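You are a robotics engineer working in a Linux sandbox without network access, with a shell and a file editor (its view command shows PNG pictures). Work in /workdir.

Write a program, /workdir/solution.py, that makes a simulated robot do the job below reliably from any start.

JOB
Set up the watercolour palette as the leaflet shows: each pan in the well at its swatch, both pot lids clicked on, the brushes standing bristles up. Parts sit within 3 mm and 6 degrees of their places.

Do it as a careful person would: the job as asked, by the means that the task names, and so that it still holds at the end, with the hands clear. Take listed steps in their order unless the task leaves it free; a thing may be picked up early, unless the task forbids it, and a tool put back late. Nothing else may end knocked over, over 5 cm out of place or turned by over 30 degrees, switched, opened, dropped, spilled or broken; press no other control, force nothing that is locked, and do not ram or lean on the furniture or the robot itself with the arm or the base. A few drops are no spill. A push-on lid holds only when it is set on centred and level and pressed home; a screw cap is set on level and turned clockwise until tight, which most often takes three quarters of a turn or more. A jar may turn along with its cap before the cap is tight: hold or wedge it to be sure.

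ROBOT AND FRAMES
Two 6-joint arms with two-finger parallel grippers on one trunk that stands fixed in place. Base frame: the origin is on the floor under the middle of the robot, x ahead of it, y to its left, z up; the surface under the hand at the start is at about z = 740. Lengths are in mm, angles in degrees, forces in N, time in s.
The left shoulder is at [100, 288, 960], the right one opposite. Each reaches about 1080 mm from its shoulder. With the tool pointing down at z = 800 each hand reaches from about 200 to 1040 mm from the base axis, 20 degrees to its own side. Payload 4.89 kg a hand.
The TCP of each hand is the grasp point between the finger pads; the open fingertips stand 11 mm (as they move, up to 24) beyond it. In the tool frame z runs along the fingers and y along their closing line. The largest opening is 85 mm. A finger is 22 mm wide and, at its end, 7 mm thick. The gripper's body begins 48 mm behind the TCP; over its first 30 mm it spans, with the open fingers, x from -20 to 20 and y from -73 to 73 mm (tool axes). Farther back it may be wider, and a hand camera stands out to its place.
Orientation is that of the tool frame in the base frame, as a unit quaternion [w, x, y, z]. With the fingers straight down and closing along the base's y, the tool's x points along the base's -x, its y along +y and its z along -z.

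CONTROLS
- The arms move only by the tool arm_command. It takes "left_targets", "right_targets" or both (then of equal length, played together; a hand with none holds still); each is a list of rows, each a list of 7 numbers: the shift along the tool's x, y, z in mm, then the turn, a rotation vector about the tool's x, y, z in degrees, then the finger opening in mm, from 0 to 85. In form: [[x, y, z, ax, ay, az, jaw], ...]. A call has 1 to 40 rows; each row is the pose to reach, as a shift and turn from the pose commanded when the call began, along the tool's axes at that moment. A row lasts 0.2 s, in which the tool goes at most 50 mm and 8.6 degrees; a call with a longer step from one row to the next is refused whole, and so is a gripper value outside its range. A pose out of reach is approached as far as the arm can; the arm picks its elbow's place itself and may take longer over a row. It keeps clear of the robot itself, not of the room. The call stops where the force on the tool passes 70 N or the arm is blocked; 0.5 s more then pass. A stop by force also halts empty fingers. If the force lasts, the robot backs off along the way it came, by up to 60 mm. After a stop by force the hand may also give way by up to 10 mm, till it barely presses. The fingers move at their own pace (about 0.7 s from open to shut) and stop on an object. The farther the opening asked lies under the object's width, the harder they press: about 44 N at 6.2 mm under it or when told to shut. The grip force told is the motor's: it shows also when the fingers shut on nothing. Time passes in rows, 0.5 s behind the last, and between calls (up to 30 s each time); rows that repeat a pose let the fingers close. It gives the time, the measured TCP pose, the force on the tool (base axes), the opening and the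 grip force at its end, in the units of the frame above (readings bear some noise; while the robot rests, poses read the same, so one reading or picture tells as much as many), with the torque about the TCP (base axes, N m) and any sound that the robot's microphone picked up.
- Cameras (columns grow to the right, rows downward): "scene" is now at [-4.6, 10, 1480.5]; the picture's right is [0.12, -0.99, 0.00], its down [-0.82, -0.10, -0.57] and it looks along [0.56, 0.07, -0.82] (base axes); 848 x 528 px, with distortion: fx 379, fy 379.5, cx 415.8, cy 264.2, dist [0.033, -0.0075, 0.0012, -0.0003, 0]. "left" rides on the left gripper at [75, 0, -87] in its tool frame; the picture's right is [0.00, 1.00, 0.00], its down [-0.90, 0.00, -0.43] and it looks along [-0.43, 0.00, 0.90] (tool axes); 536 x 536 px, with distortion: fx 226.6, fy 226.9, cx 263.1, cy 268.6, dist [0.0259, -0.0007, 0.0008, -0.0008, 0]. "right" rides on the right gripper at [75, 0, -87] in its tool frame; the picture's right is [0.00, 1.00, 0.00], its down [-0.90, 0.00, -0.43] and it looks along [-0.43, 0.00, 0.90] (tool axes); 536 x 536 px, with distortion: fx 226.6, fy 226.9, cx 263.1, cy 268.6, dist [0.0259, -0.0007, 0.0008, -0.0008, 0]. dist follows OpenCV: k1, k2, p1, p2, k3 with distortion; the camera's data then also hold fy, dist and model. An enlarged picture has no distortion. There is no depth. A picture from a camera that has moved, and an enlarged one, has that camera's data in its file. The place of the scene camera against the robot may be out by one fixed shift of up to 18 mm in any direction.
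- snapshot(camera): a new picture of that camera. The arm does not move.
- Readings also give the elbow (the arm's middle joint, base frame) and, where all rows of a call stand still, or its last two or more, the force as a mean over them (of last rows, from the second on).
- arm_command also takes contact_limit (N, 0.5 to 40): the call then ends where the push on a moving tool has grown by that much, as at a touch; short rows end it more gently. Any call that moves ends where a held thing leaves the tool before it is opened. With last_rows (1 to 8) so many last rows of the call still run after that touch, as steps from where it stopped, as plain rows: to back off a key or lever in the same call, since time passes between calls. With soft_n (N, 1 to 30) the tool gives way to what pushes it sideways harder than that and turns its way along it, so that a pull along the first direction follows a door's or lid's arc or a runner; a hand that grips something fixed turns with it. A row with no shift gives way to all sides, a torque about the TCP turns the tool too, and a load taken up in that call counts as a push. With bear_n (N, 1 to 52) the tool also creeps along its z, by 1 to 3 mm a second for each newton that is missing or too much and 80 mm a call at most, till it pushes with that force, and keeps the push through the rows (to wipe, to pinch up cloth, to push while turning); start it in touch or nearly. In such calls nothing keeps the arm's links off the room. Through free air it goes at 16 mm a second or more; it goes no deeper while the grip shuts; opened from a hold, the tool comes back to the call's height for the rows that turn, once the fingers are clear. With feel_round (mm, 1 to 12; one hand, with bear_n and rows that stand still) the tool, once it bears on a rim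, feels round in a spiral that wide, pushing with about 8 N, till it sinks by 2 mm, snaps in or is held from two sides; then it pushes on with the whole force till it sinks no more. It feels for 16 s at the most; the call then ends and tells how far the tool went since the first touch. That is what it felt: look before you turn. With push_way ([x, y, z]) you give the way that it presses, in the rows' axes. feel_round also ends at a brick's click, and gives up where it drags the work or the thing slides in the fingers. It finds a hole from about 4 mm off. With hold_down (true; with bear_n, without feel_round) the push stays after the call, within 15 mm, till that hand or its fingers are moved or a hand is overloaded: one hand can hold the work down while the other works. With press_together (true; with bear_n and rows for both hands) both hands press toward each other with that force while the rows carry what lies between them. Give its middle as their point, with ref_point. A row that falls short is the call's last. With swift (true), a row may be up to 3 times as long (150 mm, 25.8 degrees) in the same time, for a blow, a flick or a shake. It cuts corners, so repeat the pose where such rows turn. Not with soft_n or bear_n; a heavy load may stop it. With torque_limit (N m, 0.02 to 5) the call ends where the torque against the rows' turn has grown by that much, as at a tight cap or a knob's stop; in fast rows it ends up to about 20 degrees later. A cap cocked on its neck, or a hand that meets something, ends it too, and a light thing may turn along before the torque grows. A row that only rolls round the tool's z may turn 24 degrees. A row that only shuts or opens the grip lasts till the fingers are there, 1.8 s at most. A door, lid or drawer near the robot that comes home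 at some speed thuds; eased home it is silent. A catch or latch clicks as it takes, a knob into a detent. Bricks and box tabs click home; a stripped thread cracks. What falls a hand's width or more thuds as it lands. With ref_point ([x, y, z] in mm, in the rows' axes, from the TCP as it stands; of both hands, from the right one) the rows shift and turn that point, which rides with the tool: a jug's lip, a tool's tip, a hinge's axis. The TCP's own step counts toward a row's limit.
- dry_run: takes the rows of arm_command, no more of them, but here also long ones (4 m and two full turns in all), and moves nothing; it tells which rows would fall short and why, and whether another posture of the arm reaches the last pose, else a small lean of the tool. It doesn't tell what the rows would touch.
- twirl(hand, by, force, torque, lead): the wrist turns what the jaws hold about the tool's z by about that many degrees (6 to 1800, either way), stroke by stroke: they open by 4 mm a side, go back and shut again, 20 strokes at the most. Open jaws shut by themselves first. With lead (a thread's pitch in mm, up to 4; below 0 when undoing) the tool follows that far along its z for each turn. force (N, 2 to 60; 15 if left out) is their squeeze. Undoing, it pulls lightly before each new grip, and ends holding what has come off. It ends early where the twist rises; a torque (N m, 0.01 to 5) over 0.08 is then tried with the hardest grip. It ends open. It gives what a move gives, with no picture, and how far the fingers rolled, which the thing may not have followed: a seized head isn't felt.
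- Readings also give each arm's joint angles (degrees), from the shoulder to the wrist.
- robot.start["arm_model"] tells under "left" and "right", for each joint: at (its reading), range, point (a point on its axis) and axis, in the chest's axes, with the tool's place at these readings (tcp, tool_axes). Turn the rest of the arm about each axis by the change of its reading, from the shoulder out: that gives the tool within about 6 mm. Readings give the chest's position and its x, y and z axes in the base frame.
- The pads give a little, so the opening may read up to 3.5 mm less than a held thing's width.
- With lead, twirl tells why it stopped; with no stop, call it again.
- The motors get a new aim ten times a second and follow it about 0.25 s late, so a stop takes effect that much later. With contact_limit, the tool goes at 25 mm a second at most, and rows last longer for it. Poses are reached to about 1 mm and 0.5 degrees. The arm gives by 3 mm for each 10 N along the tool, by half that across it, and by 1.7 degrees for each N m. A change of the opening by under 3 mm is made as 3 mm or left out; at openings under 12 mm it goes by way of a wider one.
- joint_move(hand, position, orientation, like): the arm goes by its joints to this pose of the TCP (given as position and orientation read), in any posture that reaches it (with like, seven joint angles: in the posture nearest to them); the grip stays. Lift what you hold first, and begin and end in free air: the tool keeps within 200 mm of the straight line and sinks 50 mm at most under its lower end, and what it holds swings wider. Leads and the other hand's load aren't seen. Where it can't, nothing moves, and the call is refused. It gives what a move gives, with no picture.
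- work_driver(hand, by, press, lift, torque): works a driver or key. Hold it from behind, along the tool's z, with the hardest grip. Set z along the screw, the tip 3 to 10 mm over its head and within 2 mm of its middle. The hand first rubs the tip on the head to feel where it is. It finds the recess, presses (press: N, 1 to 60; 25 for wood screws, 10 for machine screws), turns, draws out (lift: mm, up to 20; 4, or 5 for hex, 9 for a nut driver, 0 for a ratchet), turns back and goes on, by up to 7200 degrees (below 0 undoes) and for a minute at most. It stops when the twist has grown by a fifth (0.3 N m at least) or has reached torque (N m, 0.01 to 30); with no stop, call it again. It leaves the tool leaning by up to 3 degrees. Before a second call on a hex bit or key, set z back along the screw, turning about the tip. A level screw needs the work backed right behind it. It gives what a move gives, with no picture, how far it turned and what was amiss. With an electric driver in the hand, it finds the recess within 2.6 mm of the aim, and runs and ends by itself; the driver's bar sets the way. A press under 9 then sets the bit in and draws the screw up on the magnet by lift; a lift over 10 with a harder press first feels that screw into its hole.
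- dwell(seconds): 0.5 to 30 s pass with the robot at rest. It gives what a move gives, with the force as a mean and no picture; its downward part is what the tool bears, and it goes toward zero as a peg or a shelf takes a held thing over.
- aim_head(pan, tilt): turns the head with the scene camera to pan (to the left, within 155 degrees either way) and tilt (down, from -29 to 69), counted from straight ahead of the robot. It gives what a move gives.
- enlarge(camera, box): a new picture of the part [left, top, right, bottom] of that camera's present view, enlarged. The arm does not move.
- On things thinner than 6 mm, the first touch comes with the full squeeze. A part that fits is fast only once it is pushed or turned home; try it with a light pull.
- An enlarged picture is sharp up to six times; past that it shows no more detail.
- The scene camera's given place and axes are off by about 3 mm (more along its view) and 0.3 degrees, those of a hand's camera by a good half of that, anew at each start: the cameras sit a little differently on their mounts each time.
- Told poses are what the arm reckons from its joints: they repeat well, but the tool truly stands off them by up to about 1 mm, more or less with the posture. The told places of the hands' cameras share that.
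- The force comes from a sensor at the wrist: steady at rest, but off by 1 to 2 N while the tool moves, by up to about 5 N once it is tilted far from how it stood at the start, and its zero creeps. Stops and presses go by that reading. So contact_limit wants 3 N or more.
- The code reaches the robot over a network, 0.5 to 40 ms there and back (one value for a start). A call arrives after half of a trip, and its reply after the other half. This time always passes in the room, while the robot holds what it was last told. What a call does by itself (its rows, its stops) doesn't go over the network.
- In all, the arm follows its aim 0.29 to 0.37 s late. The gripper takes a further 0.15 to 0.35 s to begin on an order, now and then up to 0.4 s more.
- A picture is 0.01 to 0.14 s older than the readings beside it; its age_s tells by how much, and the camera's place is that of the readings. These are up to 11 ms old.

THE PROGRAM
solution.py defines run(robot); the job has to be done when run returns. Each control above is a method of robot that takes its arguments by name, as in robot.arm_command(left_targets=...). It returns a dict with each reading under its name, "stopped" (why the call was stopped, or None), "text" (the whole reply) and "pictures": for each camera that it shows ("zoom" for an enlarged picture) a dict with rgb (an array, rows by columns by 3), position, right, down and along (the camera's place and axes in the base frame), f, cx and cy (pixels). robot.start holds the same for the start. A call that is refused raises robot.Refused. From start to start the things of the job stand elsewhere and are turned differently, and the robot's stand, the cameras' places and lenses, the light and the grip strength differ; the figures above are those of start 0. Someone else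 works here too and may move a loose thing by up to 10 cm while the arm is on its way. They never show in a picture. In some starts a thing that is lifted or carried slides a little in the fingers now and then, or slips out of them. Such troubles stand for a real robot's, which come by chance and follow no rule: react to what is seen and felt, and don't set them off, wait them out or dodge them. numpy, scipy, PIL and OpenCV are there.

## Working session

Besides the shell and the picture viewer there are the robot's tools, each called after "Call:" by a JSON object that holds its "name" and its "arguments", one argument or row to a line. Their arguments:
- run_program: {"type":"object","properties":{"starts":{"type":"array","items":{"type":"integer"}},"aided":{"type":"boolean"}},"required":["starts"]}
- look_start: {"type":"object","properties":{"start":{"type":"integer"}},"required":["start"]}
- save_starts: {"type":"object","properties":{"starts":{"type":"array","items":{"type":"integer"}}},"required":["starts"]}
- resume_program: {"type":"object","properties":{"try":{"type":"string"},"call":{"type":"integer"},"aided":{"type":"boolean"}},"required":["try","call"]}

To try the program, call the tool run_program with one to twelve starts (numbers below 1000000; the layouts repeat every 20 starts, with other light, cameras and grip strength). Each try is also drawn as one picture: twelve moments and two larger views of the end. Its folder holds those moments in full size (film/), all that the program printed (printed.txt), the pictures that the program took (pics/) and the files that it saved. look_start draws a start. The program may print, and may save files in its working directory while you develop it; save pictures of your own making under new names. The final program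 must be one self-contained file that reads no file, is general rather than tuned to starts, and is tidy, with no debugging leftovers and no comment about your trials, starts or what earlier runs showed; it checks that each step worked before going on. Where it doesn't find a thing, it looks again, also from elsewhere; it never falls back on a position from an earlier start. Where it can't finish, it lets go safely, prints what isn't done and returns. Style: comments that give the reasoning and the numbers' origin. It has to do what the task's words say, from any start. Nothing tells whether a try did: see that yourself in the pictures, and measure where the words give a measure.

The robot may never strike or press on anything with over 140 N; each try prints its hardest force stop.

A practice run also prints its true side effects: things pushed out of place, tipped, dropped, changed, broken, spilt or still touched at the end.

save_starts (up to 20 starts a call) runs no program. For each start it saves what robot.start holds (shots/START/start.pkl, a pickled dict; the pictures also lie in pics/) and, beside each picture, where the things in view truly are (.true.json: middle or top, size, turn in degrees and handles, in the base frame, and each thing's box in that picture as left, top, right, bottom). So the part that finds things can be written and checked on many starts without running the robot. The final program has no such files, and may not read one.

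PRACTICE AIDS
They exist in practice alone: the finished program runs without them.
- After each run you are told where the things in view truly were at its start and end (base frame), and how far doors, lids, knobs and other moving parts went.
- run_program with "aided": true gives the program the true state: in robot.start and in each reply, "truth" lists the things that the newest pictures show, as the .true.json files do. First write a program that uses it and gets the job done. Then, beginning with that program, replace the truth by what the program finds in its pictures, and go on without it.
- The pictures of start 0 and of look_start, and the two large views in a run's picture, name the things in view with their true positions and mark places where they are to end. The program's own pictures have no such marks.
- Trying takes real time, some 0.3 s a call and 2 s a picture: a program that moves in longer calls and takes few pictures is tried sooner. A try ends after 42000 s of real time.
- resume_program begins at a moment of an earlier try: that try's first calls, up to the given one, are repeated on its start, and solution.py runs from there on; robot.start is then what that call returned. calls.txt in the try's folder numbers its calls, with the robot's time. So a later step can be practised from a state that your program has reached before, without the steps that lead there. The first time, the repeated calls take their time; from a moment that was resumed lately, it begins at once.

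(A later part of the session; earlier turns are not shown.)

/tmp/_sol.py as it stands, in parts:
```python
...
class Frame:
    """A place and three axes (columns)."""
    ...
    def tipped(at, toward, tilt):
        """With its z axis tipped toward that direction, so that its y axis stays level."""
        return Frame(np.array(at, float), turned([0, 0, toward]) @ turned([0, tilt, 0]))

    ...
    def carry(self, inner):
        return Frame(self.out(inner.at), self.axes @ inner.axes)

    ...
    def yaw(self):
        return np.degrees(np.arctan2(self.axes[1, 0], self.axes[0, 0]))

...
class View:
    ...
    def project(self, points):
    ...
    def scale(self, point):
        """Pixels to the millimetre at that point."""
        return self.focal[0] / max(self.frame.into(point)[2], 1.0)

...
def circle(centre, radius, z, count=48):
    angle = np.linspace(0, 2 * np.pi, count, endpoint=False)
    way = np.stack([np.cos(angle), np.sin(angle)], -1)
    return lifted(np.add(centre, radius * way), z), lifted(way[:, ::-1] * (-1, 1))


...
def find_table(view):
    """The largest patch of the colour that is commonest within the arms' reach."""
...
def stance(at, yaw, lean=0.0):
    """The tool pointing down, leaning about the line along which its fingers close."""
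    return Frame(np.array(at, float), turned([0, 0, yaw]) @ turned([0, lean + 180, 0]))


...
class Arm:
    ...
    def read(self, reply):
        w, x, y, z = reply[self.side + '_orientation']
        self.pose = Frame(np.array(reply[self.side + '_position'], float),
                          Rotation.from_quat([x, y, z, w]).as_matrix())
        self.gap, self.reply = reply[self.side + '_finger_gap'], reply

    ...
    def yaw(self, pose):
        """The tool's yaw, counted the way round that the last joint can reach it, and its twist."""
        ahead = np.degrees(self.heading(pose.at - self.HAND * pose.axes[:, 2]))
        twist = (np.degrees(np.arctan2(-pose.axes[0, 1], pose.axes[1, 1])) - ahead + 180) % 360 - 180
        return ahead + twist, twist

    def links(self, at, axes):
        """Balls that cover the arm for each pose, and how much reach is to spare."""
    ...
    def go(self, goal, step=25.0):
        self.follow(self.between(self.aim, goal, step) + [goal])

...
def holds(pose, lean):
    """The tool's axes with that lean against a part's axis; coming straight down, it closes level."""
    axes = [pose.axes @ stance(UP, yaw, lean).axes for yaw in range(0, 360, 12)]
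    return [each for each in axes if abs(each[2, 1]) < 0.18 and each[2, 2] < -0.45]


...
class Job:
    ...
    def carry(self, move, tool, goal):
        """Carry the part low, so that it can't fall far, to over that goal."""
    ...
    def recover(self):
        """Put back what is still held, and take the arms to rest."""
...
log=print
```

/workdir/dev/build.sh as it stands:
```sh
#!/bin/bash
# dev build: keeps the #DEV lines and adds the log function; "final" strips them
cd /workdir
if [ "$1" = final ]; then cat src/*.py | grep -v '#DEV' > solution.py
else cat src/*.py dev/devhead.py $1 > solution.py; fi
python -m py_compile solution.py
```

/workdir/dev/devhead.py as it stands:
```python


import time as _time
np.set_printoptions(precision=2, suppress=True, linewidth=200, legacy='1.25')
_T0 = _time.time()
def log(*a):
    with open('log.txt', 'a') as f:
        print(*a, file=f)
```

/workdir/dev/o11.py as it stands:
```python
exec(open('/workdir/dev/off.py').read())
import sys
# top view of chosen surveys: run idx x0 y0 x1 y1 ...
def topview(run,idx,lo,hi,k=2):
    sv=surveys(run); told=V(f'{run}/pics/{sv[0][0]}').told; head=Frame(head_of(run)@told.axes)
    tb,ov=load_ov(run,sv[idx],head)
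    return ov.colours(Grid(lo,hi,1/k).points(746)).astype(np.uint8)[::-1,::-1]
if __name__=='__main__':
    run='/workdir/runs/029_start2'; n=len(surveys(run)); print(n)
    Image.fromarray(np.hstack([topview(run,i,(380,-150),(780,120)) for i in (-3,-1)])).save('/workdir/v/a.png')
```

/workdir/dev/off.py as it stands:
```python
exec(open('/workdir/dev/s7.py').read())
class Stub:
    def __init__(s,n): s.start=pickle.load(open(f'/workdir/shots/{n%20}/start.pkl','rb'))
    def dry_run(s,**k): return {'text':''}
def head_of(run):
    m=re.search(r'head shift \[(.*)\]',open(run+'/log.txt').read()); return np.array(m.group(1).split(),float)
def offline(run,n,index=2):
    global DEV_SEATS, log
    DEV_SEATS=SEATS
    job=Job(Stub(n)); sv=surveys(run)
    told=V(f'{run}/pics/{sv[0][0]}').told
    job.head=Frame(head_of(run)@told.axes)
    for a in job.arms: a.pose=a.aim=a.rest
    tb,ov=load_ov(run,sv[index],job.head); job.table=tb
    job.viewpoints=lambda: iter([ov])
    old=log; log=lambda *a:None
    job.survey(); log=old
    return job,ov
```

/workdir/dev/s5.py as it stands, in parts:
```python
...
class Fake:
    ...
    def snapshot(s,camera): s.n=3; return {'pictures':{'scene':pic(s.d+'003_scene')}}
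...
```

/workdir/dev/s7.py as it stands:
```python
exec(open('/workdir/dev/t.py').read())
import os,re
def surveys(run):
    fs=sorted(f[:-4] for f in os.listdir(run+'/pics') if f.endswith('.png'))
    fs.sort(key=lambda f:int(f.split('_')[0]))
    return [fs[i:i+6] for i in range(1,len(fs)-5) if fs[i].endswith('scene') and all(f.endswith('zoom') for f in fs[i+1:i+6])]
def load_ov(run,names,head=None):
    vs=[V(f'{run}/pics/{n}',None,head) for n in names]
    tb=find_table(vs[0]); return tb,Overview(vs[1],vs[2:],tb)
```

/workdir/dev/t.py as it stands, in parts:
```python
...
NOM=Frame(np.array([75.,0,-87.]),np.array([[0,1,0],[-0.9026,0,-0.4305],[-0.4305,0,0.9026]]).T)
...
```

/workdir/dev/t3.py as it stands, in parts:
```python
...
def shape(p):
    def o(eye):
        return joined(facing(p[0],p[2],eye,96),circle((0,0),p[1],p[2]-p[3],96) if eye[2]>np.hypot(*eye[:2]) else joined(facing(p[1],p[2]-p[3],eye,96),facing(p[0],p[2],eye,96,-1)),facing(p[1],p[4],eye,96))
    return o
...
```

```bash
cd /workdir && f(){ grep -v '^brush cost\|^survey\|^cost\|  palette\|  rim\|uneven' | cut -c1-250; }; awk '/^== red brush/{p=1} /^== blue brush/{p=0} p' runs/030_start19/log.txt | f; echo ------; awk '/^== outer pot/{n++} n==1' runs/030_start10/log.txt | f | grep -v route | head -50; echo -----; awk '/^== red pan/{n++} n==2' runs/030_start3/log.txt | f | grep -v route| head -30
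```

```text
== red brush 840.6 936
plan right lean -25 yaw [24. 24.] cost 0.65 from [ 472.17 -102.51  747.01] 0 0 to [661.54  26.94 744.  ]
  route 3 z 1150 938 least 33.9 ends 33.9
  located [ 470.92 -104.29  747.01] off [-1.25 -1.78 -0.  ] [ 0.16  0.78 81.  ]
  down [0.5  0.62 0.74] None
  gripped 10.0 23.8 [-0.1, -1.6, -0.8]
  route 4 z 864 864 least 15.7 ends 4.3
DROPPED red brush [612.56  -6.79 782.18] [161.74 -59.51  20.18] 30
TROUBLE dropped on purpose
  route 3 z 925 1150 least 16.4 ends 24.5
stripe [ 613. -215.  745.] 153.0 0.69872767
== red brush 840.6 964
plan left lean 70 yaw [-27. -30.] cost 1.61 from [ 652.34 -235.04  745.  ] 90 153 to [552.29 -19.5  745.  ]
  route 3 z 1150 925 least 34.4 ends 19.7
  located [ 580.18 -198.07  743.8 ] off [-72.15  36.98  -1.2 ] [ 89.05   0.73 124.  ]
  route 3 z 925 1150 least 34.2 ends 19.7
plan left lean -110 yaw [-28. -30.] cost 2.21 from [ 580.18 -198.07  743.8 ] 89 -28 to [ 634.71 -104.5   745.  ]
  route 3 z 1150 925 least 34.0 ends 7.7
  located [ 580.21 -198.28  743.8 ] off [ 0.03 -0.22 -0.  ] [ 89.05   0.64 124.  ]
  down [0.72 0.61 0.35] None
  gripped 8.8 30.9 [-1.5, -0.3, 0.6]
  route 4 z 810 810 least 10.7 ends 11.1
  route 3 z 925 1150 least 34.2 ends 19.4
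plan right lean -52 yaw [-30.  12.] cost 1.41 from [ 634.42 -104.71  744.61] 90 -30 to [660.88  26.76 744.  ]
  route 3 z 1150 925 least 34.2 ends 34.2
  REPLY 921.7 None stopped in row 16 (right hand): the arm was blocked (forearm on something outside); the commanded pose is now the measured one [ 704.4 -144.2  887.6] 20.0
TROUBLE the right arm was stopped: stopped in row 16 (right hand): the arm was blocked (forearm on something outside); the commanded pose is now the measured one
  route 3 z 925 1150 least 34.2 ends 34.2
stripe [ 676.  -123.5  745. ] 153.0 0.7884397
== red brush 918.0 1020
plan left lean 90 yaw [-27. -30.] cost 1.18 from [ 715.34 -143.54  745.  ] 90 153 to [ 717.29 -109.5   745.  ]
  route 3 z 1150 925 least 34.2 ends 30.3
  located [ 635.1  -101.49  743.8 ] off [-80.24  42.06  -1.2 ] [ 89.07   0.74 124.  ]
  route 3 z 925 1150 least 34.2 ends 30.3
plan right lean -45 yaw [-28.  12.] cost 2.55 from [ 635.1  -101.49  743.8 ] 89 -28 to [660.91  26.95 744.  ]
  route 3 z 1150 925 least 34.4 ends 34.4
  located [ 633.58 -101.68  743.81] off [-1.52 -0.19  0.01] [ 88.99   0.85 124.  ]
  down [-0.24  0.52  0.58] None
  gripped 9.5 19.1 [-1.0, -0.3, -1.3]
  route 3 z 863 863 least 28.5 ends 17.1
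  held [41.93  0.29 72.81] moved [-0.06  0.29  0.17] [ 0.39  0.8  69.  ]
  lowered [-0.23  0.2  -0.52] [-0.37  0.25 -0.52] [1.2, -3.5, 0.8]
  check [-0.09 -0.   -0.  ] [   0.68 -102.53    0.78   81.  ]
  route 3 z 929 1150 least 34.2 ends 34.2
== red brush 943.7 1098
plan left lean -25 yaw [-24.] cost 0.72 from [660.77  26.83 744.  ] 0 0 to None
  route 3 z 1150 935 least 34.1 ends 34.1
  check [-0.01  0.03 -0.  ] [   0.2  -100.92    0.73   81.  ]
  route 3 z 936 1150 least 34.2 ends 34.2
stripe [497.5 -51.5 745. ] 0.0 0.8364895
== red brush 1068.9 1169
plan left lean -25 yaw [-24.] cost 0.72 from [661.12  26.82 744.  ] 0 0 to None
  route 3 z 1150 935 least 34.3 ends 34.3
  check [ 0.01  0.02 -0.  ] [  0.28 156.34   0.77  81.  ]
  route 3 z 935 1150 least 34.2 ends 34.2
------
== outer pot 626.6 719
plan right lean 0 yaw [12. 72.] cost 0.95 from [ 655.63 -124.99  740.  ] 0 0 to [643.11  -2.02 757.5 ]
  located [ 658.79 -123.58  774.25] off [ 3.16  1.41 34.25] [179.84   0.84 122.  ]
plan left lean 140 yaw [-14.   0.] cost 1.44 from [ 658.79 -123.58  774.25] 180 178 to [506. 351. 758.]
  located [ 659.61 -123.73  773.95] off [ 0.82 -0.15 -0.3 ] [179.85   0.76 117.  ]
  down [ 0.41 -0.36  0.58] None
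  gripped 36.0 27.8 [-0.6, -0.5, 1.0]
  DRY right [([470.0, 352.0, 768.0], 180, 50), ([499.0, 357.0, 776.0], 60, 40)] 11 right hand would fall short: row 7, 8, 9, 10, 11 (row 7: the arm would meet the other arm; short by 4.0 mm and 22.0 degrees; another posture of the arm reaches the las
plan left lean 90 yaw [-0. -0.] cost 0.71 from [506.73 351.92 758.48] 90 180 to [461. 351. 758.]
  located [506.97 359.27 758.  ] off [ 0.24  7.35 -0.48] [ 90.13   0.85 188.  ]
  DRY right [([470.0, 360.0, 768.0], 179, 50), ([499.0, 357.0, 776.0], 60, 40)] 11 right hand would fall short: row 7, 8, 9, 10, 11 (row 7: the arm would meet the other arm; short by 4.0 mm and 21.0 degrees; another posture of the arm reaches the las
plan left lean 90 yaw [-1. -0.] cost 0.72 from [506.97 359.27 758.  ] 90 179 to [461. 366. 758.]
  located [507.06 359.27 757.98] off [ 0.09  0.   -0.02] [ 90.15   0.84 189.  ]
  down [ 0.77 -0.28 -0.11] None
  gripped 36.0 28.0 [-0.4, 0.1, 0.0]
  DRY right [([424.0, 366.0, 768.0], 180, 50), ([456.0, 356.0, 776.0], 72, 40)] 11 right hand would fall short: row 4, 5, 6, 7, 8, 9, 10, 11 (row 4: the arm would meet the other arm; short by 48.0 mm and 12.0 degrees; another posture of the arm reach
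  DRY right [([426.0, 366.0, 771.0], 0, 40), ([468.0, 416.0, 775.0], -48, 50)] 8 right hand would fall short: row 5, 6, 7, 8 (row 5: the arm would meet the other arm; short by 21.0 mm and 32.0 degrees; another posture of the arm reaches the last pose
plan left lean 90 yaw [-0. -0.] cost 0.68 from [460.93 365.77 757.93] 90 180 to [476. 366. 758.]
  located [460.79 368.59 757.98] off [-0.14  2.82  0.05] [ 90.13   0.87 189.  ]
  down [-0.    0.18  0.19] None
  gripped 35.6 28.7 [-0.3, -0.1, 0.7]
  DRY right [([439.0, 366.0, 768.0], 180, 50), ([471.0, 356.0, 776.0], 72, 40)] 11 right hand would fall short: row 4, 5, 6, 7, 8, 9, 10, 11 (row 4: the arm would meet the other arm; short by 32.0 mm and 7.0 degrees; another posture of the arm reache
  DRY right [([441.0, 366.0, 772.0], 0, 40), ([483.0, 416.0, 775.0], -48, 50)] 8 right hand would fall short: row 5, 6, 7, 8 (row 5: the arm would meet the other arm; short by 23.0 mm and 36.0 degrees; another posture of the arm reaches the last pose
plan left lean 90 yaw [ 0. -0.] cost 0.69 from [475.89 366.17 758.08] 90 -180 to [446. 321. 758.]
  located [475.85 359.91 758.03] off [-0.05 -6.26 -0.05] [ 90.13   0.9  188.  ]
  DRY right [([439.0, 360.0, 768.0], 180, 50), ([471.0, 356.0, 776.0], 72, 40)] 11 right hand would fall short: row 4, 5, 6, 7, 8, 9, 10, 11 (row 4: the arm would meet the other arm; short by 29.0 mm and 7.0 degrees; another posture of the arm reache
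  DRY right [([441.0, 360.0, 771.0], 0, 40), ([483.0, 416.0, 775.0], -48, 50)] 8 right hand would fall short: row 5, 6, 7, 8 (row 5: the arm would meet the other arm; short by 24.0 mm and 35.0 degrees; another posture of the arm reaches the last pose
plan left lean 90 yaw [0. 0.] cost 0.69 from [475.85 359.91 758.03] 90 -180 to [446. 321. 758.]
  located [475.7  359.68 758.02] off [-0.14 -0.23 -0.01] [ 90.13   0.89 189.  ]
  down [0.03 0.01 0.23] None
  gripped 35.6 27.7 [-0.2, -0.2, 1.4]
  DRY right [([410.0, 321.0, 768.0], 180, 50), ([439.0, 327.0, 776.0], 60, 40)] 11 right hand would fall short: row 4, 5, 6, 7, 8, 9, 10, 11 (row 4: the arm would meet the other arm; short by 37.0 mm and 9.0 degrees; another posture of the arm reache
  DRY right [([411.0, 321.0, 771.0], 0, 40), ([455.0, 388.0, 775.0], -36, 50)] 8 right hand would fall short: row 5, 6, 7, 8 (row 5: the arm would meet the other arm; short by 24.0 mm and 28.0 degrees; another posture of the arm reaches the last pose
plan left lean 90 yaw [ 0. -0.] cost 0.65 from [446.1  321.4  758.02] 90 180 to [461. 336. 758.]
  located [445.99 321.09 757.98] off [-0.12 -0.31 -0.04] [ 90.13   0.85 189.  ]
  down [0.04 0.33 0.17] None
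  gripped 35.6 28.0 [0.1, 0.2, 0.1]
TROUBLE it does not stay upright
strays [([416.0, -108.0], 0.17), ([450.0, 334.0], 0.74)]
-----
== red pan 219.4 252
plan left lean 17 yaw [-72. -60.] cost 2.44 from [763. 428. 740.] 0 0 to [693.68 197.93 757.5 ]
  located [757.7  425.18 757.22] off [-5.3  -2.82 17.22] [89.91  0.91 66.  ]
TROUBLE no hand has room for it
```

```bash
cd /workdir && f(){ grep -v '^brush cost\|^survey\|  palette\|  rim\|uneven' | sed 's/np.float..//g'| cut -c1-250; }; awk '/^DROPPED inner pot/{p=1} /^== inner lid/{p=0} p' runs/030_start3/log.txt | f | grep -v route; awk '/^DROPPED blue brush/{p=1} p' runs/030_start3/log.txt | f | grep -v route; cat > /tmp/q.py <<'EOF'
exec(open('/workdir/dev/o11.py').read().split("if __name__")[0])
run='/workdir/runs/030_start3'
a=topview(run,-1,(560,-100),(900,560),1.5)
job,ov=offline('/workdir/runs/030_start19',19)
print(job.table)
arm=job.arms[1]; p=stance((704.4,-144.2,887.6),-30,-52+90*0)
pose=Frame.tipped((634.42,-104.71,744.61),-30,90)
for ax in holds(pose,-52):
    t=Frame(np.array([704.4,-144.2,887.6]),ax); print(arm.yaw(t),ax[:,2]); L=arm.links(t.at[None],t.axes[None])[0][0]; print(L[[0,4,8,9,15,16,19,22,27]].round())
v=V('/workdir/runs/030_start19/pics/000_scene'); sv=surveys('/workdir/runs/030_start19'); v=V('/workdir/runs/030_start19/pics/'+sv[-1][0])
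im=cv2.resize(v.rgb.astype(np.uint8),None,fx=2,fy=2,interpolation=cv2.INTER_CUBIC)
for b in L: cv2.circle(im,tuple((2*v.project(b[:3])).astype(int)),int(2*b[3]*v.scale(b[:3])),(255,0,0),1)
im=im[150:150+a.shape[0]+100,500:1500]
Image.fromarray(np.vstack([np.pad(a,((0,0),(0,1000-a.shape[1]),(0,0))),im])).save('/workdir/v/a.png')
EOF
python /tmp/q.py
```

```text
DROPPED inner pot [794.69 -33.7  790.06] [157.42 105.46  28.06] -30
TROUBLE dropped on purpose
cost [0.33 0.2  0.55 0.15 0.18]
== inner pot 862.8 972
plan left lean 0 yaw [-24. -72.] cost 0.94 from [540.71   7.48 740.  ] 0 0 to [743.44  50.82 757.5 ]
  located [541.94   6.99 740.18] off [ 1.23 -0.49  0.18] [  0.12   0.75 186.  ]
  down [-0.34  0.41  0.72] None
  gripped 35.9 18.8 [0.3, 0.1, 0.8]
  held [-0.32  0.54 37.24] moved [0.44 0.37 0.18] [  0.2    0.86 163.  ]
  lowered [ 0.41 -0.29 -0.07] [ 0.35 -0.25 -0.07] [1.0, 0.0, 0.8]
  check [ 0.5 -0.2 -0.3] [  0.19 155.34   0.91 128.  ]
cost [0.33 0.55 0.16 0.17]
strays [([780.0, 435.0], 0.23), ([814.0, 56.0], 0.61)]
== outer pot 927.4 1019
plan left lean 0 yaw [  0. -72.] cost 1.33 from [814.   55.5 740. ] 0 0 to [743.43  -0.18 757.5 ]
  located [788.62  35.38 767.19] off [-25.38 -20.12  27.19] [89.31  0.56 86.  ]
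plan right lean -90 yaw [67.] cost 2.78 from [788.62  35.38 767.19] 89 67 to None
  located [774.33  48.99 764.77] off [-14.29  13.61  -2.42] [87.63  0.45 88.  ]
plan right lean -90 yaw [0. 0.] cost 1.15 from [774.33  48.99 764.77] 88 0 to [ 632. -189.  758.]
  located [787.21  35.51 765.3 ] off [ 12.87 -13.48   0.53] [89.54  0.58 88.  ]
plan right lean -90 yaw [67.] cost 2.78 from [787.21  35.51 765.3 ] 90 67 to None
  located [791.92  35.95 757.86] off [ 4.71  0.44 -7.44] [ 89.96   0.94 119.  ]
plan left lean -90 yaw [67.] cost 2.8 from [791.92  35.95 757.86] 90 67 to None
  located [791.05  36.3  758.08] off [-0.87  0.35  0.22] [ 89.99   0.93 119.  ]
TROUBLE no hand has room for it
cost [0.34 0.55 0.15 0.16]
strays [([780.0, 435.0], 0.23), ([814.0, 56.0], 0.61)]
== outer pot 1016.4 1114
plan left lean 0 yaw [  0. -72.] cost 1.63 from [814.   55.5 740. ] 0 0 to [743.29  -0.22 757.5 ]
  located [788.97  35.76 766.86] off [-25.03 -19.74  26.86] [89.33  0.58 86.  ]
plan right lean -90 yaw [67.] cost 2.79 from [788.97  35.76 766.86] 89 67 to None
  located [774.32  49.51 763.95] off [-14.65  13.75  -2.91] [87.78  0.42 86.  ]
TROUBLE it is not where it was seen
cost [0.33 0.55 0.17 0.17]
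strays [([780.0, 435.0], 0.23), ([814.0, 56.0], 0.2)]
== outer pot 1037.2 1159
plan left lean -25 yaw [36. 84.] cost 3.0 from [779.5 435.  740. ] 0 0 to [743.35  -0.18 757.5 ]
  located [791.66 439.3  753.76] off [12.16  4.3  13.76] [ 91.44   0.39 188.  ]
TROUBLE it is not where it was seen
cost [0.33 0.55 0.15 0.17]
strays [([780.0, 435.0], 0.08), ([814.0, 56.0], 0.2)]
== outer pot 1073.2 1186
plan left lean 0 yaw [  0. -72.] cost 1.93 from [814.   55.5 740. ] 0 0 to [743.25  -0.18 757.5 ]
  located [788.78  35.56 766.82] off [-25.22 -19.94  26.82] [89.49  0.56 86.  ]
plan right lean 90 yaw [-113.] cost 3.48 from [788.78  35.56 766.82] 89 67 to None
  located [793.43  38.25 765.93] off [ 4.65  2.69 -0.89] [ 90.65   0.59 189.  ]
plan left lean 90 yaw [-113.] cost 3.62 from [793.43  38.25 765.93] 91 67 to None
  located [793.69  38.69 766.11] off [0.25 0.43 0.18] [ 90.9    0.57 189.  ]
plan left lean 90 yaw [-113.] cost 3.62 from [793.69  38.69 766.11] 91 67 to None
  located [793.75  38.75 766.27] off [0.07 0.06 0.16] [ 90.95   0.57 189.  ]
plan left lean 90 yaw [-113.] cost 3.62 from [793.75  38.75 766.27] 91 67 to None
  located [793.8   38.82 766.37] off [0.05 0.07 0.1 ] [ 90.95   0.57 189.  ]
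TROUBLE no hand has room for it
cost [0.33 0.55 0.15 0.16]
strays [([778.0, 435.0], 0.08), ([814.0, 56.0], 0.2)]
== outer pot 1153.4 1267
plan right lean -9 yaw [ 0. 72.] cost 1.93 from [814.   55.5 740. ] 0 0 to [743.32  -0.21 757.5 ]
  located [799.51  68.95 768.11] off [-14.49  13.45  28.11] [92.79  0.53 86.  ]
plan right lean -90 yaw [-112.] cost 3.26 from [799.51  68.95 768.11] 93 -112 to None
  located [806.59  68.76 765.7 ] off [ 7.07 -0.2  -2.41] [ 89.66   0.45 117.  ]
TROUBLE it is not where it was seen
cost [0.31 0.55 0.15 0.18]
strays [([778.0, 435.0], 0.08), ([814.0, 56.0], 0.07)]
cost [0.55]
strays [([454.0, -258.0], 0.34), ([454.0, -201.0], 0.28), ([460.0, 402.0], 0.95), ([470.0, -202.0], 0.28), ([514.0, -252.0], 0.32), ([559.0, -99.0], 0.14), ([703.0, 387.0], 1.0), ([740.0, 278.0], 0.12), ([780.0, 496.0], 1.0), ([780.0, 498.0], 1.0), (
== outer pot 1198.5 1320
plan left lean 33 yaw [-72. -96.] cost 3.65 from [779.5 496.5 740. ] 0 0 to [743.34  -0.17 757.5 ]
  located [752.94 486.82 771.64] off [-26.56  -9.68  31.64] [ 68.13   0.08 159.  ]
TROUBLE it is not where it was seen
cost [0.34 0.55 0.17 0.18]
DROPPED blue brush [604.56 -35.47 789.67] [159.55 -84.8   27.67] -30
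TROUBLE dropped on purpose
cost [0.33 0.55 0.21]
== red brush 1416.8 1603
plan left lean -25 yaw [-24.] cost 0.76 from [681.34  -8.07 744.  ] 0 0 to None
  check [-0.17  0.11 -0.  ] [ 0.46 28.82  0.79 81.  ]
cost [0.33 0.55 0.19]
stripe [562.  15. 745.] 129.0 0.75559044
== blue brush 1454.1 1619
plan left lean -45 yaw [129. -24.] cost 1.3 from [589.78 -19.31 745.  ] 90 129 to [629.36  -7.96 744.  ]
  located [588.64 -17.84 743.81] off [-1.15  1.47 -1.19] [ 88.99   0.88 124.  ]
  down [ 0.21 -0.23  0.23] None
  gripped 9.8 21.8 [-1.7, 1.0, 2.2]
  slid? 0.44 [39.9   0.96 85.09] 8.0 0.65
  held [39.9   0.96 85.09] moved [ 8.48 -2.71 -7.43] [ 8.    0.65 77.  ]
  lowered [ 0.66 -0.35  9.86] [0.54 1.16 9.23] [-1.2, 2.0, 0.8]
  held [42.54  1.14 73.16] moved [-8.27  3.84 -0.03] [ 0.24  0.67 73.  ]
  SHORT [-0.18 -0.16  2.1 ] [-1.2, 1.8, 1.7]
  lowered [0.21 0.51 8.14] [0.31 0.51 7.94] [-1.1, 1.9, 1.4]
  slid? 0.46 [46.68  1.29 57.16] 15.9 0.76
  held [46.68  1.29 57.16] moved [-11.59   5.29   0.69] [15.87  0.76 66.  ]
  lowered [-0.51  0.91 24.03] [-0.51  0.91 24.03] [-0.6, 2.7, 2.9]
  held [44.98  1.2  68.83] moved [ 9.28 -4.23  0.09] [ 0.46  0.73 70.  ]
  SHORT [-0.19  0.56  2.2 ] [-1.3, 2.9, 2.6]
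  lowered [ 0.46  0.03 17.72] [-0.33  0.37 17.53] [-1.3, 2.6, 2.6]
TROUBLE it does not go into its place
cost [0.33 0.55 0.2 ]
== red brush 1532.3 1717
plan left lean -25 yaw [-24.] cost 0.76 from [681.3   -8.07 744.  ] 0 0 to None
  check [-0.17  0.12 -0.  ] [ 0.48 26.39  0.78 81.  ]
cost [0.33 0.55 0.2 ]
stripe [565.   16.5 745. ] 129.0 0.75680417
== blue brush 1541.5 1733
plan right lean -45 yaw [129.  24.] cost 1.37 from [592.78 -17.81 745.  ] 90 129 to [629.4   -7.94 744.  ]
  located [593.32 -17.31 743.8 ] off [ 0.54  0.5  -1.2 ] [ 89.     0.83 124.  ]
  down [0.56 0.52 0.65] None
  gripped 9.8 21.5 [1.1, -0.9, 1.1]
  slid? 0.33 [43.87  0.47 63.67] 7.9 0.36
  held [41.34  0.75 74.02] moved [-0.31  0.68  0.02] [ 0.64  0.33 69.  ]
TROUBLE it does not show in the fingers
cost [0.32 0.55 0.19]
== red brush 1541.5 1782
plan left lean -25 yaw [-24.] cost 0.76 from [681.32  -8.06 744.  ] 0 0 to None
  check [-0.12  0.11 -0.  ] [ 0.46 28.43  0.79 81.  ]
cost [0.33 0.55 0.22]
stripe [566.5  16.5 745. ] 126.0 0.7504708
== blue brush 1598.4 1798
plan left lean -45 yaw [126. -24.] cost 2.59 from [592.45 -19.22 745.  ] 90 126 to [629.41  -7.96 744.  ]
  located [590.78 -17.09 743.81] off [-1.67  2.13 -1.19] [ 88.99   0.85 124.  ]
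  down [-0.47 -0.21  0.24] None
  gripped 9.8 21.4 [-1.8, 2.1, 1.9]
  held [42.87  0.29 75.14] moved [ 0.1   0.27 -1.83] [ 0.26  0.82 71.  ]
  lowered [-0.05 -0.79  0.86] [ 0.19 -0.22 -0.84] [-1.1, 2.3, 3.0]
  check [ 0.08 -0.   -0.  ] [   0.67 -149.41    0.82   81.  ]
cost [0.34 0.55 0.2 ]
== red brush 1640.0 1840
plan left lean -25 yaw [-24.] cost 0.76 from [681.26  -8.1  744.  ] 0 0 to None
  check [-0.12  0.1  -0.  ] [ 0.47 32.43  0.78 81.  ]
cost [0.34 0.55 0.2 ]
Table(low=array([ 376., -242.]), high=array([1128.,  630.]))
(np.float64(-30.000000000000007), np.float64(-34.9282538930062)) [-0.53  0.31 -0.79]
[[ 763. -178.  974.   48.]
 [ 844. -225. 1094.   48.]
 [ 750. -226. 1132.   48.]
 [ 750. -226. 1132.   70.]
 [ 763. -379. 1132.   52.]
 [ 761. -359. 1132.   50.]
 [ 658. -368. 1160.   50.]
 [ 555. -377. 1188.   50.]
 [ 384. -392. 1234.   50.]]
```

View /workdir/v/a.png

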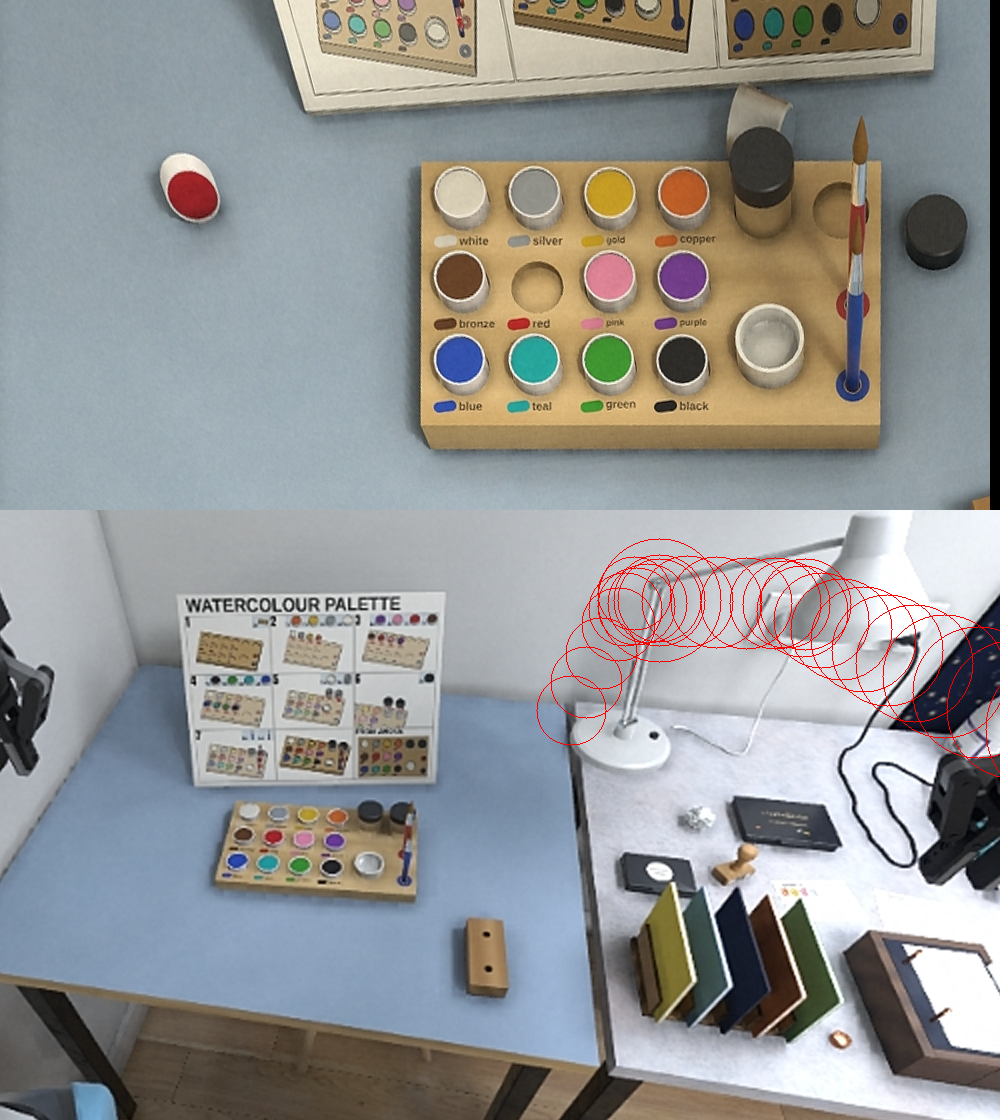

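```bash
cd /workdir && cat > dev/xp.py <<'EOF'
DEV_SEATS = []
def run(robot):
    job = Job(robot); job.recover()
    arm = job.arms[1]
    for at, yaw, lean in (((420, -330, 1150), 150, -40), ((480, -60, 1100), 130, -45), ((700, 50, 1100), 90, -50)):
        arm.go(stance(at, yaw if abs(arm.yaw(stance(at, yaw, lean))[1]) < 170 else 120, lean), 45)
        robot.snapshot(camera='right')
    arm.go(arm.rest, 45)
    robot.snapshot(camera='scene')
EOF
cat > /tmp/q.py <<'EOF'
exec(open('/workdir/dev/t.py').read())
for lean in (-40,40):
    t=stance((0,0,0),150,lean); print(lean,t.axes[:,2],t.carry(NOM).axes[:,2])
EOF
python /tmp/q.py; dev/build.sh dev/xp.py
```

```text
-40 [-0.56  0.32 -0.77] [-0.79  0.45 -0.41]
40 [ 0.56 -0.32 -0.77] [ 0.22 -0.13 -0.97]
```

Call:
{"name": "run_program", "arguments": {
  "starts": [19]
}}

```text
start 19: the program ran to its end; ended at 18 s after 11 calls; force stops 0; side effects: none; picture: runs/031_start19/film.png
truly, at the start (base frame, mm): wooden palette middle [658.0, 158.0, 751.0], turned -86.0 degrees; deep white pan middle [557.0, 462.0, 746.0], turned -70.0 degrees; deep silver pan middle [425.0, 152.0, 746.0], turned 19.0 degrees; deep gold pan middle [508.0, 268.0, 746.0], turned 18.0 degrees; deep copper pan middle [706.0, 390.0, 746.0], turned 165.0 degrees; deep bronze pan middle [517.0, 99.0, 746.0], turned 109.0 degrees; deep red pan middle [563.0, 562.0, 746.0], turned -51.0 degrees; deep pink pan middle [451.0, 281.0, 746.0], turned -83.0 degrees; deep purple pan middle [633.0, 423.0, 746.0], turned -111.0 degrees; deep blue pan middle [485.0, 192.0, 746.0], turned 155.0 degrees; deep teal pan middle [479.0, 337.0, 746.0], turned -83.0 degrees; deep green pan middle [432.0, 504.0, 746.0], turned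 116.0 degrees; deep black pan middle [687.0, 488.0, 746.0], turned 11.0 degrees; steel water pot middle [676.0, -45.0, 757.0], turned -79.0 degrees; steel water pot middle [616.0, -33.0, 757.0], turned -94.0 degrees; mixing dish middle [567.0, -181.0, 748.0], turned -86.0 degrees
truly, at the end (base frame, mm): wooden palette middle [658.0, 158.0, 751.0], turned -86.0 degrees; deep white pan middle [557.0, 462.0, 746.0], turned -70.0 degrees; deep silver pan middle [425.0, 152.0, 746.0], turned 19.0 degrees; deep gold pan middle [508.0, 268.0, 746.0], turned 18.0 degrees; deep copper pan middle [706.0, 390.0, 746.0], turned 165.0 degrees; deep bronze pan middle [517.0, 99.0, 746.0], turned 109.0 degrees; deep red pan middle [563.0, 562.0, 746.0], turned -51.0 degrees; deep pink pan middle [451.0, 281.0, 746.0], turned -83.0 degrees; deep purple pan middle [633.0, 423.0, 746.0], turned -111.0 degrees; deep blue pan middle [485.0, 192.0, 746.0], turned 155.0 degrees; deep teal pan middle [479.0, 337.0, 746.0], turned -83.0 degrees; deep green pan middle [432.0, 504.0, 746.0], turned 116.0 degrees; deep black pan middle [687.0, 488.0, 746.0], turned 11.0 degrees; steel water pot middle [676.0, -45.0, 757.0], turned -79.0 degrees; steel water pot middle [616.0, -33.0, 757.0], turned -94.0 degrees; mixing dish middle [567.0, -181.0, 748.0], turned -86.0 degrees
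```

```bash
cd /workdir && cat > dev/xp.py <<'EOF'
DEV_SEATS = []
def run(robot):
    job = Job(robot); job.recover()
    arm = job.arms[1]
    for at, yaw, lean in (((450, -450, 1100), 0, -55), ((520, -100, 1050), -45, -55), ((720, 0, 1050), -80, -55)):
        arm.go(stance(at, yaw, lean), 45)
        robot.snapshot(camera='right')
    arm.go(arm.rest, 45)
    robot.snapshot(camera='scene')
EOF
dev/build.sh dev/xp.py
```

```text
(no output)
```

Call:
{"name": "run_program", "arguments": {
  "starts": [19]
}}

```text
start 19: the program crashed; ended at 13 s after 8 calls; force stops 0; side effects: none; picture: runs/032_start19/film.png
truly, at the start (base frame, mm): wooden palette middle [658.0, 158.0, 751.0], turned -86.0 degrees; deep white pan middle [557.0, 462.0, 746.0], turned -70.0 degrees; deep silver pan middle [425.0, 152.0, 746.0], turned 19.0 degrees; deep gold pan middle [508.0, 268.0, 746.0], turned 18.0 degrees; deep copper pan middle [706.0, 390.0, 746.0], turned 165.0 degrees; deep bronze pan middle [517.0, 99.0, 746.0], turned 109.0 degrees; deep red pan middle [563.0, 562.0, 746.0], turned -51.0 degrees; deep pink pan middle [451.0, 281.0, 746.0], turned -83.0 degrees; deep purple pan middle [633.0, 423.0, 746.0], turned -111.0 degrees; deep blue pan middle [485.0, 192.0, 746.0], turned 155.0 degrees; deep teal pan middle [479.0, 337.0, 746.0], turned -83.0 degrees; deep green pan middle [432.0, 504.0, 746.0], turned 116.0 degrees; deep black pan middle [687.0, 488.0, 746.0], turned 11.0 degrees; steel water pot middle [676.0, -45.0, 757.0], turned -79.0 degrees; steel water pot middle [616.0, -33.0, 757.0], turned -94.0 degrees; mixing dish middle [567.0, -181.0, 748.0], turned -86.0 degrees
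truly, at the end (base frame, mm): wooden palette middle [658.0, 158.0, 751.0], turned -86.0 degrees; deep white pan middle [557.0, 462.0, 746.0], turned -70.0 degrees; deep silver pan middle [425.0, 152.0, 746.0], turned 19.0 degrees; deep gold pan middle [508.0, 268.0, 746.0], turned 18.0 degrees; deep copper pan middle [706.0, 390.0, 746.0], turned 165.0 degrees; deep bronze pan middle [517.0, 99.0, 746.0], turned 109.0 degrees; deep red pan middle [563.0, 562.0, 746.0], turned -51.0 degrees; deep pink pan middle [451.0, 281.0, 746.0], turned -83.0 degrees; deep purple pan middle [633.0, 423.0, 746.0], turned -111.0 degrees; deep blue pan middle [485.0, 192.0, 746.0], turned 155.0 degrees; deep teal pan middle [479.0, 337.0, 746.0], turned -83.0 degrees; deep green pan middle [432.0, 504.0, 746.0], turned 116.0 degrees; deep black pan middle [687.0, 488.0, 746.0], turned 11.0 degrees; steel water pot middle [676.0, -45.0, 757.0], turned -79.0 degrees; steel water pot middle [616.0, -33.0, 757.0], turned -94.0 degrees; mixing dish middle [567.0, -181.0, 748.0], turned -86.0 degrees
Traceback (most recent call last):
  File "solution.py", line 1836, in run
    arm.go(stance(at, yaw, lean), 45)
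    ~~~~~~^^^^^^^^^^^^^^^^^^^^^^^^^^^
  File "solution.py", line 1126, in go
    self.follow(self.between(self.aim, goal, step) + [goal])
    ~~~~~~~~~~~^^^^^^^^^^^^^^^^^^^^^^^^^^^^^^^^^^^^^^^^^^^^^
  File "solution.py", line 1123, in follow
    raise Trouble('the %s arm fell short' % self.side)
<run_path>.Trouble: the right arm fell short
```

```bash
cd /workdir && ls runs/032_start19/pics/*.png && python - <<'EOF'
from PIL import Image
import glob,numpy as np
fs=sorted(glob.glob('/workdir/runs/032_start19/pics/0*_right.png'))[1:]
Image.fromarray(np.hstack([np.array(Image.open(f).convert('RGB')) for f in fs])).save('/workdir/v/a.png')
EOF
```

```text
runs/032_start19/pics/000_left.png
runs/032_start19/pics/000_right.png
runs/032_start19/pics/000_scene.png
runs/032_start19/pics/005_right.png
runs/032_start19/pics/007_right.png
```

View /workdir/v/a.png

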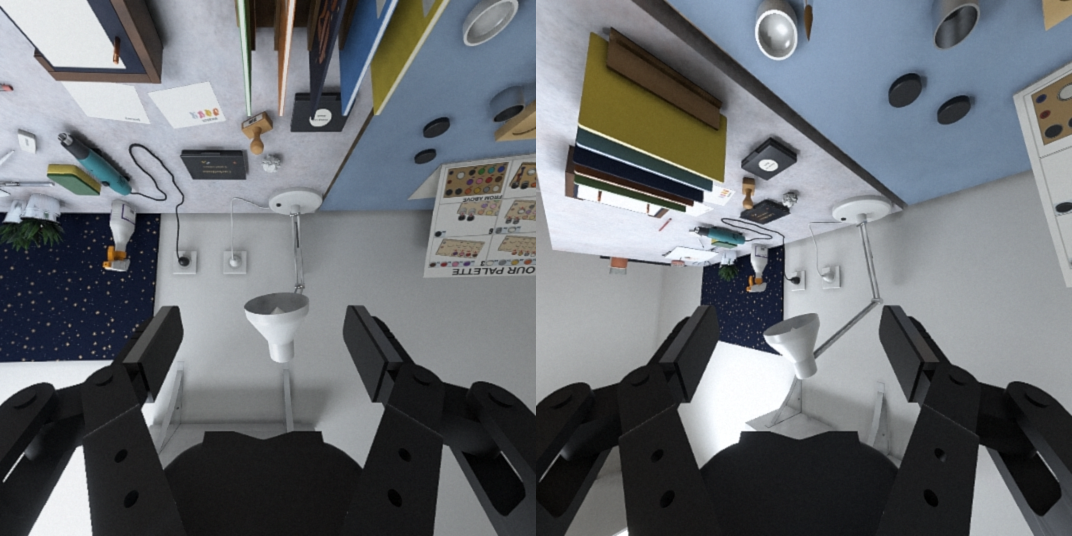

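```bash
cd /workdir && cat > /tmp/q.py <<'EOF'
exec(open('/workdir/dev/off.py').read())
vs=[V('/workdir/runs/032_start19/pics/00%d_right'%i) for i in (5,7)]
def tri(uvs):
    r=least_squares(lambda p:np.ravel([v.project(p)-uv for v,uv in zip(vs,uvs)]),[900,-400,1000]); return r.x.round(),np.abs(r.fun).max().round(1)
P={}
for n,uv in dict(mouth=[(276,302),(255,327)],top=[(282,360),(270,377)],knee=[(299,289),(342,301)],base=[(296,203),(326,211)],br=[(287,371),(343,384)],book=[(374,112),(178,175)]).items():
    P[n]=tri(uv)[0]; print(n,tri(uv))
print('shade radius',32/vs[0].scale(P['mouth']))
ims=[]
import glob
runs={}
for r in sorted(glob.glob('/workdir/runs/0[123]*_start*')):
    if os.path.exists(r+'/log.txt') and 'head shift' in open(r+'/log.txt').read(): runs[int(r.split('start')[1])]=r
for n in range(20):
    sv=surveys(runs[n]); told=V(f'{runs[n]}/pics/{sv[0][0]}').told
    v=V(f'{runs[n]}/pics/{sv[1][0]}',None,Frame(head_of(runs[n])@told.axes)); tb=find_table(v)
    print(n,tb.low,tb.high)
    shift=np.r_[tb.low-(376,-242),0]
    im=v.rgb.astype(np.uint8).copy()
    for k,p in P.items(): cv2.circle(im,tuple(v.project(p+shift).astype(int)),3,(255,0,0),-1)
    ims.append(im[30:270,470:790])
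Image.fromarray(np.vstack([np.hstack(ims[i:i+5]) for i in range(0,20,5)])).save('/workdir/v/a.png')
EOF
python /tmp/q.py
```

```text
mouth (array([ 814., -422., 1084.]), np.float64(1.9))
top (array([ 852., -408., 1204.]), np.float64(0.1))
knee (array([1079., -331., 1029.]), np.float64(1.5))
base (array([1028., -342.,  759.]), np.float64(0.0))
br (array([1134., -372., 1285.]), np.float64(4.9))
book (array([ 570., -319.,  859.]), np.float64(5.1))
shade radius 66.90247838232445
0 [ 324. -294.] [1080.  578.]
1 [ 472. -290.] [1228.  578.]
2 [ 376. -290.] [1124.  578.]
3 [ 424. -294.] [1176.  578.]
4 [ 324. -294.] [1080.  574.]
5 [ 376. -242.] [1124.  630.]
6 [ 476. -294.] [1224.  578.]
7 [ 376. -242.] [1124.  626.]
8 [ 376. -290.] [1128.  578.]
9 [ 424. -242.] [1176.  630.]
10 [ 324. -294.] [1072.  578.]
11 [ 472. -242.] [1232.  626.]
12 [ 376. -242.] [1128.  626.]
13 [ 476. -242.] [1228.  630.]
14 [ 476. -294.] [1224.  578.]
15 [ 324. -242.] [1076.  630.]
16 [ 276. -294.] [1032.  578.]
17 [ 372. -294.] [1124.  578.]
18 [ 324. -290.] [1076.  582.]
19 [ 376. -242.] [1128.  630.]
```

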